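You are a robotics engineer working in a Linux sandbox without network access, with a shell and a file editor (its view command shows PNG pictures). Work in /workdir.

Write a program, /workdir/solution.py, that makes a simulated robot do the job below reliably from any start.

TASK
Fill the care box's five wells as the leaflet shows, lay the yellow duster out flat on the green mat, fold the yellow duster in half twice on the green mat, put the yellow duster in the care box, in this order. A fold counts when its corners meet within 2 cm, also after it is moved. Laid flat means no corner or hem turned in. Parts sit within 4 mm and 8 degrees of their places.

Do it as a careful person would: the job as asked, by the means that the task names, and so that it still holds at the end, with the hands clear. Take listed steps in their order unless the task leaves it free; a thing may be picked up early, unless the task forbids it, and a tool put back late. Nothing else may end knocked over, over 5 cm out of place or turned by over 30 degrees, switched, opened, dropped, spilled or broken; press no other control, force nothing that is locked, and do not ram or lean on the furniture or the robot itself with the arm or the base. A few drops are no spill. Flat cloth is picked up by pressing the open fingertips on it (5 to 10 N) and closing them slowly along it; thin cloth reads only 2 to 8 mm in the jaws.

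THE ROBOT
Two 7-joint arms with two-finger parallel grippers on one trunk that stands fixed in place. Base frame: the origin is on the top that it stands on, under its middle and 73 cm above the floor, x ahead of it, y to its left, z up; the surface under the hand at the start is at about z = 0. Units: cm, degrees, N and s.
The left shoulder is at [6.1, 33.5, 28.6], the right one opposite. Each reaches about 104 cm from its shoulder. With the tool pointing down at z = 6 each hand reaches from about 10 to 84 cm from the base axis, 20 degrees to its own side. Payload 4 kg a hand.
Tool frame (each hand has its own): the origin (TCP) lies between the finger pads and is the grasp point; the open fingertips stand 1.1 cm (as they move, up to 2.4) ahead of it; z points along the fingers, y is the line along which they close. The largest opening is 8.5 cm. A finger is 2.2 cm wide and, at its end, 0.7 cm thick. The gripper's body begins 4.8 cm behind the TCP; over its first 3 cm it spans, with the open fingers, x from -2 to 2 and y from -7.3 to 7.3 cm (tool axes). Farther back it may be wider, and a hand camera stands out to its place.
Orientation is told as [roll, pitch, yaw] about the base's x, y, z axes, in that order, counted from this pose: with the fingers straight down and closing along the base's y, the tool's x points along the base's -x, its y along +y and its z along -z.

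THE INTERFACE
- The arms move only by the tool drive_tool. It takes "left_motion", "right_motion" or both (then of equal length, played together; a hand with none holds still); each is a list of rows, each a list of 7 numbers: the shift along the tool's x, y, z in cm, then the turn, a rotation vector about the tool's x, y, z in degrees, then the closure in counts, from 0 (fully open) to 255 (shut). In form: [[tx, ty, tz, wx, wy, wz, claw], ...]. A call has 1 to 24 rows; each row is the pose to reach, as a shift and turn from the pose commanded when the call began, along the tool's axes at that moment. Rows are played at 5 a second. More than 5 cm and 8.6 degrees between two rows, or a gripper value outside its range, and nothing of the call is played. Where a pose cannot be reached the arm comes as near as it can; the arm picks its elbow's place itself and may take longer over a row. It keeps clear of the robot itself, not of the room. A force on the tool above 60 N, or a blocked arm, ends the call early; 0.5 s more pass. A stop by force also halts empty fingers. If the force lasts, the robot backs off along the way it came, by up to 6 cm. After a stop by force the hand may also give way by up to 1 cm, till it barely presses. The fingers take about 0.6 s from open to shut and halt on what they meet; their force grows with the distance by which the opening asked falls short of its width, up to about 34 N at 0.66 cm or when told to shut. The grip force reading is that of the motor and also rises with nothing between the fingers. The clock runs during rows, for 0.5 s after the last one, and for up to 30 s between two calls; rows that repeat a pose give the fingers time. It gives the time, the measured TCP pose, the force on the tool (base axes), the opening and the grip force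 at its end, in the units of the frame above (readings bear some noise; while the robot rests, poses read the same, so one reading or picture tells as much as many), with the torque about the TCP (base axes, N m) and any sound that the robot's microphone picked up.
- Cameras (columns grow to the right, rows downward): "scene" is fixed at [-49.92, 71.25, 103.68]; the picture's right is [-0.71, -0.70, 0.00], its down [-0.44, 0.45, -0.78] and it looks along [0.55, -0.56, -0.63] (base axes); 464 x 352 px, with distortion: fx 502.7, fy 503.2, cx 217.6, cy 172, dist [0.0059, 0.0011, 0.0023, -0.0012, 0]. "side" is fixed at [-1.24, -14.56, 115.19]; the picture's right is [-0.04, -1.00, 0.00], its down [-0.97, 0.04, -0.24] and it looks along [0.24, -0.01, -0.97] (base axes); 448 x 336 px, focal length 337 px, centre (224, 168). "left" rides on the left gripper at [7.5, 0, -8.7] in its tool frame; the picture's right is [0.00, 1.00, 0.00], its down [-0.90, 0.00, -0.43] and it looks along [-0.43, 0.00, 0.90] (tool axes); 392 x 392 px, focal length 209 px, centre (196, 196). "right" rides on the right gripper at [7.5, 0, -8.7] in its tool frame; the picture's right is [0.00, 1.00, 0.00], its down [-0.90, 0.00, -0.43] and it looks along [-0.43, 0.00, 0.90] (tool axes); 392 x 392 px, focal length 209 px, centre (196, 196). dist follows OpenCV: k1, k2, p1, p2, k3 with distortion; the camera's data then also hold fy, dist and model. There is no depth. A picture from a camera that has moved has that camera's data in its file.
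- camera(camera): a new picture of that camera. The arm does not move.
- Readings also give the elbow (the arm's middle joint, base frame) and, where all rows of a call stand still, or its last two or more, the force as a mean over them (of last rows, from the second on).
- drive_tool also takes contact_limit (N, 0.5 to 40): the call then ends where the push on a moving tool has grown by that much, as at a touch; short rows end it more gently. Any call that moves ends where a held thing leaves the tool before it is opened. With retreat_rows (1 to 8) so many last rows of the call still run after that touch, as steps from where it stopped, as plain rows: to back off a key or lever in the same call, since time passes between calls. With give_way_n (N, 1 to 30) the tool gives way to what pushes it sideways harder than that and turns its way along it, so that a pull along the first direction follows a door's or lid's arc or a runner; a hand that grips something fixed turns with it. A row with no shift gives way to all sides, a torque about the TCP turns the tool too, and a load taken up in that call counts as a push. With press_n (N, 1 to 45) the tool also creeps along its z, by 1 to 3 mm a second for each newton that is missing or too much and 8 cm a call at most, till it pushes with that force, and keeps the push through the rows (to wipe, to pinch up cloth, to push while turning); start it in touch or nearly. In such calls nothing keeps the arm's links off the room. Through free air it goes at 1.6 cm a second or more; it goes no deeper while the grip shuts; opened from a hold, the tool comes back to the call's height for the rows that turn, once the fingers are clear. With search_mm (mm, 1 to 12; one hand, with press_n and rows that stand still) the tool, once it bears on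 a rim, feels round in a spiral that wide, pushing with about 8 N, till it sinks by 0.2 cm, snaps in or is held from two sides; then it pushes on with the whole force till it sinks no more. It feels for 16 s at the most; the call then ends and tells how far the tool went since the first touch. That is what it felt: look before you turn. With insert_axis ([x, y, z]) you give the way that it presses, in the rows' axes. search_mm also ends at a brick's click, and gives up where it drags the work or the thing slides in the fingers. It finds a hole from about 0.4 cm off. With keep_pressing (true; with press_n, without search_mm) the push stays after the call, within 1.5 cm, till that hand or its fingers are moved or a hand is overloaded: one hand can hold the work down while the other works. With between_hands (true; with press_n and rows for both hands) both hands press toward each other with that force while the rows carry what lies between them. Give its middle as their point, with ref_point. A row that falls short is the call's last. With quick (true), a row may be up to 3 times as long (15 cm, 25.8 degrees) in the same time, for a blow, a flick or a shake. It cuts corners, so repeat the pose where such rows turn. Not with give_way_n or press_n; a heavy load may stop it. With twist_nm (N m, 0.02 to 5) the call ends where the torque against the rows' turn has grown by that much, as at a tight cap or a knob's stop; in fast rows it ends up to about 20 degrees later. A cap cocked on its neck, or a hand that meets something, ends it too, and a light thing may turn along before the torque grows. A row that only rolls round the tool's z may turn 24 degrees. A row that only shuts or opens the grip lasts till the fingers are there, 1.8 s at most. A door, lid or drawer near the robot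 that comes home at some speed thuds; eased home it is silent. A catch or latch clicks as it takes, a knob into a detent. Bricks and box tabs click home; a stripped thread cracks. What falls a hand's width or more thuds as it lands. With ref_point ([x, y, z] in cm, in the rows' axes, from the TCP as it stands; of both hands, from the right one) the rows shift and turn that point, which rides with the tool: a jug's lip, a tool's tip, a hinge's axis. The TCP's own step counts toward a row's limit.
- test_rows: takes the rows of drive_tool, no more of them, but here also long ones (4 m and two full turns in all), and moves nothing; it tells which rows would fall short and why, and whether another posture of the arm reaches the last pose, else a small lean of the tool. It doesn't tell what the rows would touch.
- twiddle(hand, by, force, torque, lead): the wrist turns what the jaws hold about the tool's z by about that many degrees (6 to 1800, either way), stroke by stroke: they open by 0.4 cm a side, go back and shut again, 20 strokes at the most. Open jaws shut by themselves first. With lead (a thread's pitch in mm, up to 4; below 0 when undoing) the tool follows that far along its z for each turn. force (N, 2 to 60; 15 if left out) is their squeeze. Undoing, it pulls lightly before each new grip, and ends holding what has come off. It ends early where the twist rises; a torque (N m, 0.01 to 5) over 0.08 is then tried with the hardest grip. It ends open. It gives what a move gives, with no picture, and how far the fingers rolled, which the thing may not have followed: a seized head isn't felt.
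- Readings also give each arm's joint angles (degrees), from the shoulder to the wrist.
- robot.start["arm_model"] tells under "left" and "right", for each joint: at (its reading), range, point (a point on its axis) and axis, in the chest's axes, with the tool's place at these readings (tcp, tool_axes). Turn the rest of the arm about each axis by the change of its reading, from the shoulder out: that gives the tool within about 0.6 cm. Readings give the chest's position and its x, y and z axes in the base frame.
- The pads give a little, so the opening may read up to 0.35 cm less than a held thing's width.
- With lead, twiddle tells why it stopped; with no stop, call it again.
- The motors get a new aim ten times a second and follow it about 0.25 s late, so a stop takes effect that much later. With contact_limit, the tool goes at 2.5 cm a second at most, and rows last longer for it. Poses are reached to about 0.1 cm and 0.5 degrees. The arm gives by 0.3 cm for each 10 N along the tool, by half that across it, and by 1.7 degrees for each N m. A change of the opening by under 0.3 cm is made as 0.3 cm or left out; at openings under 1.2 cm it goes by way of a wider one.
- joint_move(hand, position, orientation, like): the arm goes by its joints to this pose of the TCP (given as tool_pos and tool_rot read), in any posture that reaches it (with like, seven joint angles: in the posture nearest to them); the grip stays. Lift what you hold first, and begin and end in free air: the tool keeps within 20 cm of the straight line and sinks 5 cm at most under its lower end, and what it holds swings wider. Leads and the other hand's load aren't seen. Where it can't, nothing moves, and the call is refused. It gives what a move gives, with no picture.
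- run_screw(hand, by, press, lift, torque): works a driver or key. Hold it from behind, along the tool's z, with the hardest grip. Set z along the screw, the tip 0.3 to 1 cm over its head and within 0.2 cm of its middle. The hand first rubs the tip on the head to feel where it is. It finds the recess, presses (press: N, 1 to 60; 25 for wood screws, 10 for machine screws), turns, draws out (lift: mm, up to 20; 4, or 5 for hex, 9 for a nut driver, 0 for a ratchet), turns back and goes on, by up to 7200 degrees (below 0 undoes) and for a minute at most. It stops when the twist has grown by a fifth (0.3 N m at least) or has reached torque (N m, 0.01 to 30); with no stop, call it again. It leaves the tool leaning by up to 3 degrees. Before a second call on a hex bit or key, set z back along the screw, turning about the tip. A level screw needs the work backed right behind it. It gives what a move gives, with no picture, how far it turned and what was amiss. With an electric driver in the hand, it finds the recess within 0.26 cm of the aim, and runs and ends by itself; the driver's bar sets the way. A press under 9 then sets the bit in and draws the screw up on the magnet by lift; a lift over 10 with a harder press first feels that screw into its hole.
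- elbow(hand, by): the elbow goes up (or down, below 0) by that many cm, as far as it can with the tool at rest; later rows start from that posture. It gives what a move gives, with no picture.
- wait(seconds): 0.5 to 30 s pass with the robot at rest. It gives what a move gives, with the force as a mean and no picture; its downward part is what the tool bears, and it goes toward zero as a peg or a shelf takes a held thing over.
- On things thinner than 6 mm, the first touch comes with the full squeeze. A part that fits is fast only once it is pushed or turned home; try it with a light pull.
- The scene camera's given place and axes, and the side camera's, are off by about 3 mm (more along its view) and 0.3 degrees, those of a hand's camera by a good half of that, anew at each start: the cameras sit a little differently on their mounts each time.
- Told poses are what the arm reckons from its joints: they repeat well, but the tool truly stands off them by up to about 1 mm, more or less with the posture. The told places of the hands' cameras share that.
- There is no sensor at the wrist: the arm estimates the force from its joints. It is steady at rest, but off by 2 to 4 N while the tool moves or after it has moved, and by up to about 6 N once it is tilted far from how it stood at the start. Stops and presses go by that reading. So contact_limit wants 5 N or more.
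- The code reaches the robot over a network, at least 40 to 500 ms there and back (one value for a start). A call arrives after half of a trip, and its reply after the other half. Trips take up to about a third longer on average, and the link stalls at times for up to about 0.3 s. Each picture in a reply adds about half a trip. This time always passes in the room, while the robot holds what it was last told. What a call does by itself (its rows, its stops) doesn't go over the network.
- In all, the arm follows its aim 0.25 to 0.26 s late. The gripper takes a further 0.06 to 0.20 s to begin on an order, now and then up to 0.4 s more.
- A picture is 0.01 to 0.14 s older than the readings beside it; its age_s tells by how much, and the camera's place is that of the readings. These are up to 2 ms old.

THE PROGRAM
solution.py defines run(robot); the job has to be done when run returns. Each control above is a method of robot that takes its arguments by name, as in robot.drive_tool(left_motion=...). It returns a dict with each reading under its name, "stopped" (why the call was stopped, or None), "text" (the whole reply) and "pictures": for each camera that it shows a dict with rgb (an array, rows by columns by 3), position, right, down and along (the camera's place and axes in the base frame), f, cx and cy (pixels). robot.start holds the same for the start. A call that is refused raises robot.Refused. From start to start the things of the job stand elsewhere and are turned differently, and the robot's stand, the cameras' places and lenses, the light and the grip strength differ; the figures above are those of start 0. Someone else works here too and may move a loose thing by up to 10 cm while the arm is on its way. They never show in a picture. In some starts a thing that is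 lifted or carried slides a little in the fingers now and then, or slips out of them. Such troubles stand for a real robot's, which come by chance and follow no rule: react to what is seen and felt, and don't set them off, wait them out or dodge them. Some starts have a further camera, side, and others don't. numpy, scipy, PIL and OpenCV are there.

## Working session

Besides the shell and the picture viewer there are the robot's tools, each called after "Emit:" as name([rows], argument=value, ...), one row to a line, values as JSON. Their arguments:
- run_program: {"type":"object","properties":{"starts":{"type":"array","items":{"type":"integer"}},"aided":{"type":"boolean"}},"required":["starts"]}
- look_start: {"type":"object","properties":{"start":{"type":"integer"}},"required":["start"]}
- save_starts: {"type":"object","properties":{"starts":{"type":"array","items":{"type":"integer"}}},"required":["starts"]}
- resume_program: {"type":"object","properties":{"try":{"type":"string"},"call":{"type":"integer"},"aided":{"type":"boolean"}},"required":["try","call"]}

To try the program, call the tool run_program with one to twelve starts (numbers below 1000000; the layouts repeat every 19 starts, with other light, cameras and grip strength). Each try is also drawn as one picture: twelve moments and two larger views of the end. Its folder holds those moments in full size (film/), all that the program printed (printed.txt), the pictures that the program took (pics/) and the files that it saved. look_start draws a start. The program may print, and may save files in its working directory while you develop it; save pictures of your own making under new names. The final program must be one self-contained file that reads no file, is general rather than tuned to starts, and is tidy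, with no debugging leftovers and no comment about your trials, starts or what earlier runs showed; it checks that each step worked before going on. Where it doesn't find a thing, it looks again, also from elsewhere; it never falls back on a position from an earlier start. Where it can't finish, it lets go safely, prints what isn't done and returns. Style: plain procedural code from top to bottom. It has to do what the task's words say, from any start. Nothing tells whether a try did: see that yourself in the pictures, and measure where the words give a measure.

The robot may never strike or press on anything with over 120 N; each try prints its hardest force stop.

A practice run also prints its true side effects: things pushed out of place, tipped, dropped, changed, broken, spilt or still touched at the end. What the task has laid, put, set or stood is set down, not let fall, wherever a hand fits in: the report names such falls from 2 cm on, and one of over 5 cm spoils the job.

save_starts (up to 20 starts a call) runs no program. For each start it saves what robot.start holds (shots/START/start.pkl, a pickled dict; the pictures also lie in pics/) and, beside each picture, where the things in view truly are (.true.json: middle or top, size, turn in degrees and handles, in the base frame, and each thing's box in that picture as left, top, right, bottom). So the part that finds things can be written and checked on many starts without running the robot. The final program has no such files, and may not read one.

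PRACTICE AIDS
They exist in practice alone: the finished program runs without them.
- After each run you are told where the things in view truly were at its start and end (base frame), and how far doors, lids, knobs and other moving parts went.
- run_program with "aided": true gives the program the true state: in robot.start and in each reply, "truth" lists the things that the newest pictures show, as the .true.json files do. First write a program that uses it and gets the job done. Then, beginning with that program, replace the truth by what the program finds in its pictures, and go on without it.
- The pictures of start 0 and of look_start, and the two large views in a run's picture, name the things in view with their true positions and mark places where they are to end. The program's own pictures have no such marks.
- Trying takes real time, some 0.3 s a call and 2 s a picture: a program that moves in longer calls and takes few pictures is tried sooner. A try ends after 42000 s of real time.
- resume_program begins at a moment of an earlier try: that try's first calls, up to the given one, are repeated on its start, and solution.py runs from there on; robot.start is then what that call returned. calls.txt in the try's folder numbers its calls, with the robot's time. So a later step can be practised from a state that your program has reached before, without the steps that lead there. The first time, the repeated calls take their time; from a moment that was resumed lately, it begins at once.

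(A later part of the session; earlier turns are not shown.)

```bash
cd /workdir; for s in 117 118 119 120 121 122; do echo "== $s"; grep -v "GRIPS\|leg  \|wiped\|LAG\|TEST\|hang duster\|laid duster\|ridge duster\|pull \|SHORT\|op duster\|heap d" runs/066_start$s/log.txt | cut -c1-170 | tail -n 32; done
```

```text
== 117
[ 56.5| 664|28] area 331 sides, cuts [37.3 24.4 18.5  7.9] [6.  1.6 1.8 1.6]
[ 56.5| 664|28] ASKEW left [35.1, 28.32, 42.33] F [-1.1, 0.5, -0.3] gap 8.52 gf 0.1 q [-62 -15 -51  92 -13  90  11]
[ 67.5| 697|33] LAY span 26.6 to 0 var 4.2 7 0.3
[ 77.3| 853|35] pinched [0.2, 0.44] [0.2, 0.4] gap 4.2 F 7
[ 83.6| 940|37] taut 26.6 -> 31.3
[ 97.5|1064|45] area 517 sides, cuts [34.9 10.  33.6 30.7] [0.2 2.4 0.8 2.4]
[104.9|1088|48] LAY span 26.5 to 180 var 4.2 7 0.3
[109.9|1170|50] pinched [0.2, 0.24] [0.2, 0.24] gap 4.2 F 7
[114.7|1249|52] taut 26.5 -> 27.4
[128.2|1386|60] area 585 sides, cuts [17.4 24.4 27.  30. ] [0.2 0.2 1.  1.1]
[133.6|1405|63] LAY span 24.7 to 180 var 2.8 5 0
[144.4|1569|65] pinched [0.28, 0.28] [0.28, 0.28] gap 2.8 F 5
[151.4|1649|68] taut 24.7 -> 26.5
[165.6|1765|76] area 935 sides, cuts [31.7 31.6 29.1 30.5] [1.2 0.3 0.8 1.2]
[176.0|1832|82] TIP left [57.5  35.18 -0.  ] cut 0.35
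[186.9|1909|89] TIP left [23.26 34.83 -0.  ] cut 0.36
[193.8|1930|95] smooth duster [[54.8, 34.1, 0.7], [23.3, 34.7, 0.3], [23.3, 3.6, 0.3], [52.8, 4.5, 2.1]] 2.1 0.98
[193.8|1930|95] area 977 sides, cuts [30.9 31.3 31.8 31.3] [0.6 0.6 1.  0.9]
[193.8|1930|95] RESULT flat
[209.1|2065|100] pinched [0.24, 0.24] [0.24, 0.24] gap 4.6 F 10
[223.3|2195|108] fold1 duster [[37.2, 36.0, 0.4], [36.1, 35.5, 0.9], [37.1, 4.3, 0.3], [38.1, 6.1, 0.3]] 1.7 0.51
[223.3|2195|108] area 502 sides, cuts [31.7 15.7 32.2 15.7] [0.1 0.6 1.3 0.1]
[223.3|2195|108] RESULT fold1 [1.3, 2.1, 29.5, 29.9, 31.2, 31.7]
[229.9|2216|111] LAY span 25.6 to 180 var 4.2 7 0.3
[239.7|2365|113] pinched [0.52, 0.6] [0.52, 0.48] gap 4.2 F 7
[244.1|2406|115] taut 25.6 -> 26.4
[258.7|2490|123] area 472 sides, cuts [31.8 14.8 31.3 15.2] [0.4 0.7 0.3 0.6]
[265.8|2508|126] LAY span 28.1 to 0 var 2.8 5 0
[270.9|2557|128] pinched [0.24, 0.0] [0.24, 0.0] gap 2.8 F 5
[284.1|2682|132] pinched [0.36] [0.16] gap 3.1 F 7
[301.1|2810|141] area 464 sides, cuts [32.8 15.5 33.5 12.9] [0.6 1.7 2.  0.7]
[301.1|2810|141] FAILED time
== 118
[ 27.2| 123|12] area 300 sides, cuts [25.9  9.3 14.6 37.2] [0.3 2.  4.7 7.3]
[ 40.3| 320|17] pinched [0.24] [0.24] gap 3.6 F 7
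[ 59.1| 675|26] area 375 sides, cuts [28.3 23.6 24.7 17.9] [1.2 5.2 0.9 3.7]
[ 67.7| 701|29] LAY span 25.4 to 180 var 4.2 7 0.3
[ 78.6| 894|31] pinched [0.79, 0.53] [0.68, 0.4] gap 4.2 F 7
[ 85.1|1016|33] taut 25.4 -> 29.7
[100.8|1175|41] area 460 sides, cuts [ 8.3 20.7 42.1 28.7] [0.2 3.1 4.6 0.2]
[109.3|1206|44] LAY span 24.7 to 0 var 2.8 5 0
[120.4|1418|46] pinched [0.0, 0.29] [0.0, 0.29] gap 2.8 F 5
[131.4|1604|50] pinched [0.44] [0.4] gap 3.1 F 7
[137.6|1698|52] taut 24.7 -> 29.1
[152.5|1839|60] area 410 sides, cuts [25.3  6.1 30.8 25.3] [0.3 0.1 1.4 1. ]
[160.2|1871|63] LAY span 18.9 to 0 var 3 4 1.2
[170.9|2053|65] pinched [0.24, 0.4] [0.24, 0.24] gap 3.0 F 4
[181.3|2226|69] taut 18.9 -> 24.2
[198.6|2362|77] area 779 sides, cuts [27.3 30.  24.7 31.4] [0.9 3.5 0.6 0.2]
[205.3|2377|80] LAY span 27.3 to 0 var 4.2 7 -0.1
[210.7|2424|82] pinched [1.17, 0.55] [1.17, 0.55] gap 4.2 F 7
[231.4|2562|91] area 804 sides, cuts [31.4 27.  31.1 25.1] [0.1 0.7 2.4 0.6]
[231.4|2562|91] FAILED time
== 119
[181.1|2093|84] TIP right [58.32 16.01 -0.  ] cut 0.79
[189.8|2166|89] TIP right [58.75 13.03  0.  ] cut 3.67
[200.7|2248|95] TIP left [24.93 46.13 -0.  ] cut 0.29
[200.7|2249|96] TIP right [24.56 14.22  0.  ] cut 0.64
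[209.3|2318|101] TIP right [25.03 14.74 -0.  ] cut 0.62
[216.1|2336|106] smooth duster [[25.0, 15.3, 0.3], [24.8, 46.0, 0.3], [56.2, 46.5, 0.3], [55.6, 15.3, 0.9]] 1.3 0.99
[216.1|2336|106] area 984 sides, cuts [31.5 31.  31.8 31.5] [0.2 0.6 1.1 0.5]
[216.1|2336|106] UNROLL 2
[238.9|2442|117] smooth duster [[24.8, 16.5, 0.3], [25.3, 45.6, 0.3], [57.0, 46.9, 0.3], [55.5, 15.5, 0.9]] 2.3 0.96
[238.9|2442|117] area 958 sides, cuts [32.1 31.3 29.7 30.7] [0.5 0.4 0.5 0.5]
[249.2|2483|123] TIP left [58.96 45.03  0.  ] cut 0.25
[260.0|2521|129] TIP left [23.55 42.64 -0.  ] cut 0.34
[266.6|2537|134] smooth duster [[23.6, 11.4, 0.1], [23.6, 42.7, 0.3], [55.2, 42.9, 0.3], [54.6, 11.9, 1.0]] 1.0 0.98
[266.6|2537|134] area 994 sides, cuts [31.3 31.2 32.1 31.6] [0.2 0.4 1.  0.1]
[266.6|2537|134] SLIDE
[286.3|2602|144] smooth duster [[26.1, 14.1, 0.3], [23.7, 44.7, 0.3], [55.3, 47.9, 0.3], [56.5, 16.8, 1.0]] 1.3 0.98
[286.3|2602|144] area 974 sides, cuts [31.8 31.2 31.1 30.9] [0.4 0.4 0.7 0.5]
[286.3|2602|144] RESULT flat
[302.9|2719|149] pinched [0.25, 0.47] [0.25, 0.25] gap 4.6 F 10
[318.4|2821|157] fold1 duster [[36.5, 14.8, 0.5], [36.1, 46.0, 0.3], [36.9, 46.9, 0.3], [37.1, 15.2, 0.3]] 1.8 0.53
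[318.4|2821|157] area 515 sides, cuts [32.1 15.8 32.6 16.2] [0.3 0.7 0.9 0. ]
[318.4|2821|157] RESULT fold1 [0.7, 1.2, 30.8, 31.2, 31.7, 32.1]
[341.5|3001|165] pinched [0.47] [0.47] gap 4.4 F 6
[343.3|3026|167] arch duster [[40.4, 18.7, 0.7], [39.4, 43.0, 0.5], [39.7, 43.9, 0.3], [40.5, 19.0, 0.3]] 8.0 0.4
[356.8|3224|170] GAPS [0.47, 1.19] ahead 1.0
[364.2|3328|176] GAPS [0.47, 1.33] ahead 1.4
[371.3|3421|182] GAPS [0.47, 0.43] ahead 1.6
[378.0|3526|185] GAPS [0.47, 0.43]
[398.4|3620|200] fold2 duster [[32.8, 31.7, 0.5], [33.5, 32.6, 0.6], [34.0, 34.1, 0.5], [38.8, 33.3, 2.2]] 3.4 0.26
[398.4|3620|200] area 251 sides, cuts [16.7 15.3 16.2 16.3] [1.7 1.1 1.2 0.4]
[398.4|3620|200] RESULT fold2 [1.1, 1.6, 2.7, 5.2, 5.6, 6.4]
[398.4|3620|200] FAILED time
== 120
[128.4|1338|48] LAY span 25.9 to 0 var 2.8 5 0
[148.6|1662|50] pinched [0.48, 0.28] [0.28, 0.28] gap 2.8 F 5
[155.8|1748|53] taut 25.9 -> 29.0
[171.5|1878|61] area 746 sides, cuts [30.  24.3 24.2 32.4] [0.2 0.2 1.2 1.7]
[179.1|1904|64] LAY span 26.3 to 0 var 4.2 7 -0.1
[190.0|2066|66] pinched [0.28, 0.24] [0.28, 0.24] gap 4.2 F 7
[196.2|2171|68] taut 26.3 -> 28.1
[212.7|2314|76] area 940 sides, cuts [31.4 30.2 30.9 30.3] [1.2 0.6 0.5 0.2]
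[239.0|2436|89] TIP left [29.37 32.09  0.  ] cut 0.70
[239.0|2438|90] TIP right [29.39  0.03 -0.  ] cut 0.58
[249.5|2490|95] TIP left [28.95 30.97  0.  ] cut 0.60
[249.5|2491|96] TIP right [29.76  0.54  0.  ] cut 0.47
[258.4|2507|101] smooth duster [[29.7, 31.5, 1.1], [29.8, 0.5, 0.3], [60.6, 1.6, 0.3], [59.2, 31.7, 0.7]] 1.6 0.97
[258.4|2507|101] area 962 sides, cuts [31.3 30.5 31.1 31.7] [1.  0.9 1.  1.1]
[258.4|2507|101] UNROLL 3
[281.6|2592|112] smooth duster [[27.1, 33.9, 0.9], [26.0, 2.6, 0.3], [56.5, 1.4, 0.3], [57.5, 31.9, 1.5]] 1.5 0.98
[281.6|2592|112] area 972 sides, cuts [31.4 31.2 31.6 30.8] [0.2 0.5 0.9 0.7]
[281.6|2592|112] RESULT flat
[295.8|2664|117] pinched [0.24, 0.24] [0.24, 0.24] gap 4.6 F 10
[312.1|2758|125] fold1 duster [[36.7, 26.3, 2.4], [36.3, -4.8, 0.3], [37.1, -5.2, 0.3], [37.7, 26.1, 1.2]] 2.4 0.51
[312.1|2758|125] area 507 sides, cuts [32.2 16.  31.9 15.7] [0.1 0.3 1.  0.2]
[312.1|2758|125] RESULT fold1 [0.9, 1.6, 30.9, 31.2, 31.3, 31.6]
[330.4|2890|133] pinched [0.32] [0.28] gap 4.4 F 6
[344.5|3017|137] pinched [0.32] [0.32] gap 4.7 F 8
[346.9|3050|139] arch duster [[42.7, 23.4, 2.6], [41.7, -1.5, 0.5], [42.0, -2.1, 0.4], [43.1, 23.4, 1.2]] 9.6 0.34
[360.9|3281|142] GAPS [0.32, 0.84] ahead 2.7
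[374.7|3466|148] GAPS [0.32, 0.4] ahead 3.6
[381.5|3580|151] GAPS [0.32, 0.4]
[401.0|3699|158] fold2 duster [[33.4, 14.3, 0.8], [39.5, 12.4, 0.5], [36.9, 16.9, 0.3], [38.0, 13.6, 0.5]] 3.9 0.26
[401.0|3699|158] area 243 sides, cuts [16.  16.9 16.2 13.8] [1.1 2.  0.3 0.3]
[401.0|3699|158] RESULT fold2 [1.9, 3.5, 4.4, 4.7, 5.2, 6.4]
[401.0|3699|158] FAILED time
== 121
[141.6|1688|56] pinched [0.4] [0.22] gap 3.1 F 7
[146.4|1764|58] taut 18.1 -> 19.6
[162.4|1890|66] area 662 sides, cuts [28.3 27.9 18.4 29.7] [1.2 0.9 0.2 3.7]
[168.4|1910|69] LAY span 21.7 to 180 var 4.2 7 0.3
[178.8|2106|71] pinched [0.29, 0.68] [0.29, 0.25] gap 4.2 F 7
[186.0|2230|74] taut 21.7 -> 22.7
[201.9|2361|82] area 903 sides, cuts [31.2 31.  30.1 28.7] [1.  1.6 1.5 0.2]
[209.6|2378|85] LAY span 26.9 to 0 var 4.2 7 -0.1
[215.7|2427|87] pinched [0.25, 0.94] [0.25, 0.86] gap 4.2 F 7
[234.1|2539|96] area 946 sides, cuts [31.6 31.7 30.9 29.4] [0.9 1.2 0.5 0.6]
[245.4|2592|102] TIP left [58.83 27.3   0.  ] cut 0.17
[245.4|2594|103] TIP right [58.28 -4.22  0.  ] cut 0.72
[254.3|2639|108] TIP right [58.52 -3.75  0.  ] cut 0.74
[265.2|2683|114] TIP left [26.14 28.64  0.  ] cut 0.15
[265.2|2684|115] TIP right [25.68 -2.53  0.  ] cut 0.20
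[272.5|2700|120] smooth duster [[25.8, -2.7, 0.3], [26.1, 28.6, 1.0], [57.4, 28.7, 0.3], [57.2, -2.4, 0.4]] 1.3 1.0
[272.5|2700|120] area 983 sides, cuts [31.7 31.1 31.3 31.4] [0.2 0.3 0.4 0.6]
[272.5|2700|120] RESULT flat
[288.7|2819|125] pinched [0.68, 0.61] [0.25, 0.25] gap 4.6 F 10
[304.2|2925|133] fold1 duster [[36.3, -5.3, 0.3], [36.2, 25.9, 1.2], [36.4, 26.4, 0.3], [36.9, -5.1, 0.3]] 1.8 0.5
[304.2|2925|133] area 502 sides, cuts [32.  16.1 31.7 15.4] [0.1 0.5 0.5 0.2]
[304.2|2925|133] RESULT fold1 [0.6, 1.0, 31.0, 31.2, 31.5, 31.7]
[324.8|3100|141] pinched [0.5] [0.32] gap 4.4 F 6
[326.7|3126|143] arch duster [[40.1, -1.6, 0.3], [40.3, 23.8, 1.2], [40.1, 24.5, 0.4], [40.5, -1.6, 0.3]] 8.0 0.39
[335.5|3248|146] GAPS [0.32, 0.79] ahead 0.5
[352.0|3431|152] GAPS [0.32, 0.79] ahead 1.0
[368.5|3642|158] GAPS [0.32, 0.43] ahead 1.2
[374.4|3754|161] GAPS [0.32, 0.43]
[387.4|3807|168] fold2 duster [[34.8, 13.8, 0.5], [32.4, 11.9, 0.8], [31.9, 12.9, 0.4], [35.4, 14.3, 0.9]] 2.7 0.25
[387.4|3807|168] area 240 sides, cuts [16.2 14.6 15.8 15.8] [0.7 0.1 0.9 0.3]
[387.4|3807|168] RESULT fold2 [0.9, 1.2, 3.0, 3.1, 3.8, 3.8]
[387.4|3807|168] FAILED time
== 122
[132.2|1669|59] area 446 sides, cuts [24.  18.  29.8 27. ] [0.7 4.2 0.4 2.4]
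[138.1|1691|62] LAY span 21.5 to 180 var 3 4 1.2
[143.8|1789|64] pinched [0.2, 0.24] [0.2, 0.24] gap 3.0 F 4
[150.3|1884|67] taut 21.5 -> 24.1
[164.4|2006|75] area 905 sides, cuts [31.1 29.4 29.6 30.3] [0.4 0.4 0.4 1.1]
[175.0|2080|81] TIP left [55.43 35.76 -0.  ] cut 0.20
[175.0|2082|82] TIP right [54.22  4.33 -0.  ] cut 0.57
[183.4|2148|87] TIP right [53.87  4.76  0.  ] cut 0.60
[194.2|2222|93] TIP left [21.93 36.23  0.  ] cut 0.90
[202.9|2274|99] TIP left [22.   35.72  0.  ] cut 0.76
[209.2|2292|104] smooth duster [[22.5, 35.6, 0.3], [53.6, 33.9, 0.3], [51.3, 3.2, 0.3], [20.5, 4.8, 0.3]] 1.0 0.99
[209.2|2292|104] area 972 sides, cuts [31.2 31.1 31.3 31.4] [0.4 1.  0.4 1.1]
[209.2|2292|104] UNROLL 3
[230.2|2408|115] smooth duster [[22.5, 35.5, 0.3], [53.7, 34.0, 0.3], [51.9, 3.0, 0.3], [22.8, 4.5, 0.3]] 1.2 0.95
[230.2|2408|115] area 935 sides, cuts [30.9 31.  30.9 29.7] [0.3 0.7 0.1 0.9]
[240.1|2445|121] TIP left [55.26 31.6   0.  ] cut 0.26
[250.8|2488|127] TIP right [21.21  2.41 -0.  ] cut 0.62
[259.1|2525|132] TIP right [21.16  2.94  0.  ] cut 0.79
[265.8|2539|137] smooth duster [[22.5, 34.0, 0.3], [53.9, 31.9, 0.3], [52.2, 0.6, 0.2], [21.6, 3.1, 0.3]] 1.1 0.98
[265.8|2539|137] area 970 sides, cuts [31.4 30.6 31.6 31.2] [0.2 0.5 1.2 0.6]
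[265.8|2539|137] UNROLL 2
[284.1|2628|148] smooth duster [[24.5, 37.3, 0.3], [55.8, 33.6, 0.3], [51.9, 2.3, 0.3], [21.3, 6.9, 0.4]] 0.9 0.99
[284.1|2628|148] area 968 sides, cuts [31.5 31.  30.5 31.5] [0.4 0.4 0.5 0.8]
[284.1|2628|148] SLIDE
[302.4|2690|158] smooth duster [[24.9, 39.1, 0.3], [56.5, 36.5, 0.3], [53.5, 5.3, 0.3], [23.2, 8.0, 0.4]] 1.2 1.0
[302.4|2690|158] area 970 sides, cuts [31.5 31.  31.3 30.9] [0.3 0.4 0.5 0.8]
[302.4|2690|158] RESULT flat
[317.2|2796|163] pinched [0.24, 0.48] [0.24, 0.24] gap 4.6 F 10
[332.8|2903|171] fold1 duster [[36.3, 36.5, 0.4], [36.6, 36.3, 0.3], [37.6, 4.7, 0.3], [36.5, 5.4, 0.5]] 1.7 0.52
[332.8|2903|171] area 498 sides, cuts [31.6 15.5 32.  15.9] [0.2 0.4 1.3 0.1]
[332.8|2903|171] RESULT fold1 [0.4, 1.3, 30.9, 31.1, 31.6, 31.8]
[332.8|2903|171] FAILED time
```

```bash
cd /workdir; ls runs | sed 's/_start.*//' | uniq -c | tail -n 30; cat dev/t48.py; for r in runs/05[0-9]_* runs/06[0-9]_*; do l=$(grep -h "RESULT fold2" $r/log.txt 2>/dev/null | sed 's/.*, \([0-9.]*\)\]$/\1/' | tr '\n' ' '); if [ -n "$l" ]; then echo "$r: $l | $(grep -h 'GAPS' $r/log.txt | sed 's/.*GAPS //' | tr '\n' ';' | cut -c1-150)"; fi; done
```

```text
      1 037
      1 038
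      1 039
      1 040
      1 041
      1 042
     12 043
     12 044
     12 045
     12 046
     12 047
      1 048
      1 049
      1 050
     12 051
      1 052
      1 053
      1 054
      1 055
     12 056
      1 057
      1 058
      1 059
      1 060
      1 061
      1 062
      1 063
      1 064
      1 065
     12 066
import sys,glob,re,ast,numpy as np
np.set_printoptions(precision=1,suppress=True,linewidth=220,sign=' ',floatmode='fixed')
def rows(pats):
  for pat in pats.split('+'):
   for d in sorted(glob.glob('runs/'+pat+'*'),key=lambda d:int(d.split('start')[1])):
    T=None; n=d.split('start')[1]
    for l in open(d+'/log.txt'):
        m=re.search(r'\] (\w+) duster (\[\[.*\]\])',l)
        if m:
            C=np.array(ast.literal_eval(m.group(2))); t=m.group(1)
            if t in('op','smooth','ironed'): T=None; flat=C
            elif t=='fold1': T={'fold1':C,'g':[],'flat':flat}
            elif T is not None: T[t]=C
        if T is None: continue
        m=re.search(r'GAPS (\[.*?\])',l)
        if m: T['g'].append(ast.literal_eval(m.group(1)))
        m=re.search(r'\] area (.*)',l)
        if m: T['area']=m.group(1)
        m=re.search(r'RESULT (fold2) .*, (\S+)\]',l)
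        if m:
            C=T['fold1']; F=T['flat']; near=np.argsort(F[:,0])[:2]; o=np.argsort(-C[:,1]); L,R=o[:2],o[2:]
            try: o=[int([k for k in L if k in near][0]),int([k for k in L if k not in near][0]),int([k for k in R if k not in near][0]),int([k for k in R if k in near][0])]
            except IndexError: continue
            yield pat,n,{k:(v[o] if isinstance(v,np.ndarray) else v) for k,v in T.items()}
def mx(F): return max(np.linalg.norm(a-b) for a in F for b in F)
if __name__=='__main__':
  G=[]
  for pat,n,T in rows(sys.argv[1]):
    F=T['fold2']; m=F-F.mean(axis=0); f1=T['fold1']
    print(pat,'%3s %4.1f'%(n,mx(F)),'y',m[:,1],'x',m[:,0],'z',F[:,2],'f1',(f1[1]-f1[0])[:2],(f1[2]-f1[3])[:2],'z',f1[[0,3],2],T['area'],[g[1] for g in T['g']],T['g'][-1][0] if T['g'] else '')
    if mx(F)<3.2: G.append(m)
  G=np.array(G); M=G.mean(axis=0); np.set_printoptions(precision=2); print(len(G),'mean\n',M.T,'\nsd\n',G.std(axis=0).T)
  print('raw',np.sort([mx(F) for F in G]).round(1))
  for name,modes in (('xoff',[(0,[1,1,-1,-1])]),('xoff+f1',[(0,[1,1,-1,-1]),(0,[1,-1,-1,1])]),('+yoff',[(0,[1,1,-1,-1]),(0,[1,-1,-1,1]),(1,[1,1,-1,-1])])):
    H=G.copy()
    for ax,v in modes:
        v=np.array(v)/2; H[:,:,ax]-=(M[:,ax]@v)*v
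    print(name,np.sort([mx(F) for F in H]).round(1), 'flat z',np.sort([mx(F[:,:2]) for F in H]).round(1))
runs/051_start100: 5.0  | [0.32, 0.51];[0.32, 0.48];
runs/051_start101: 2.8  | [0.32, 0.48];[0.32, 0.44];
runs/051_start102: 6.2 4.0  | [0.35, 0.43];[0.35, 0.43];[0.49, 0.65];[0.49, 0.49];
runs/051_start103: 1.3  | [0.36, 0.43];[0.36, 0.43];
runs/051_start104: 2.3 2.0  | [0.32, 0.4];[0.32, 0.4];[0.36, 0.4];[0.36, 0.4];
runs/051_start93: 1.7 13.3  | [0.51, 0.48];[0.51, 0.45];[0.26, 0.64];[0.26, 0.29];
runs/051_start94: 7.0  | [0.35, 1.09];[0.35, 0.4];[0.35, 0.4];
runs/051_start95: 5.1 4.2  | [0.97, 0.4];[0.97, 0.4];[0.29, 0.4];[0.29, 0.4];
runs/051_start96: 3.8  | [0.56, 0.45];[0.56, 0.45];
runs/051_start97: 3.8 4.0  | [0.37, 0.55];[0.37, 0.55];[0.44, 0.39];[0.44, 0.39];
runs/051_start98: 2.1  | [0.36, 0.4];[0.36, 0.4];
runs/051_start99: 4.1  | [0.28, 0.36];[0.28, 0.32];
runs/056_start107: 6.4  | [0.28, 0.33] ahead 2.0;[0.28, 0.35] ahead 2.8;[0.28, 0.4] ahead 3.6;[0.28, 0.4];
runs/056_start108: 2.3  | [0.32, 0.36] ahead 3.8;[0.32, 0.61] ahead 4.0;[0.32, 0.57];
runs/056_start109: 1.6  | [0.35, 0.61] ahead 0.6;[0.35, 0.61];
runs/056_start110: 1.0  | [0.37, 0.41] ahead 1.9;[0.37, 0.41];
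runs/056_start113: 1.3  | [0.47, 0.47] ahead 0.1;[0.47, 0.44];
runs/056_start115: 24.8  | [0.43, 1.15] ahead 0.2;[0.43, 1.08] ahead 0.2;[0.43, 1.08] ahead 0.2;
runs/056_start116: 3.7  | [0.47, 0.47] ahead 0.1;[0.47, 0.47];
runs/061_start116: 1.6  | [0.33, 0.47] ahead 1.0;[0.33, 0.47];
runs/066_start107: 1.8  | [0.53, 0.4] ahead 0.8;[0.53, 0.4];
runs/066_start108: 3.9  | [0.32, 0.44] ahead -0.2;[0.32, 0.44];
runs/066_start114: 7.1  | [0.32, 0.49] ahead 2.6;[0.32, 0.49];
runs/066_start115: 1.5  | [0.52, 0.52] ahead 0.6;[0.49, 0.52];
runs/066_start119: 6.4  | [0.47, 1.19] ahead 1.0;[0.47, 1.33] ahead 1.4;[0.47, 0.43] ahead 1.6;[0.47, 0.43];
runs/066_start120: 6.4  | [0.32, 0.84] ahead 2.7;[0.32, 0.4] ahead 3.6;[0.32, 0.4];
runs/066_start121: 3.8  | [0.32, 0.79] ahead 0.5;[0.32, 0.79] ahead 1.0;[0.32, 0.43] ahead 1.2;[0.32, 0.43];
```

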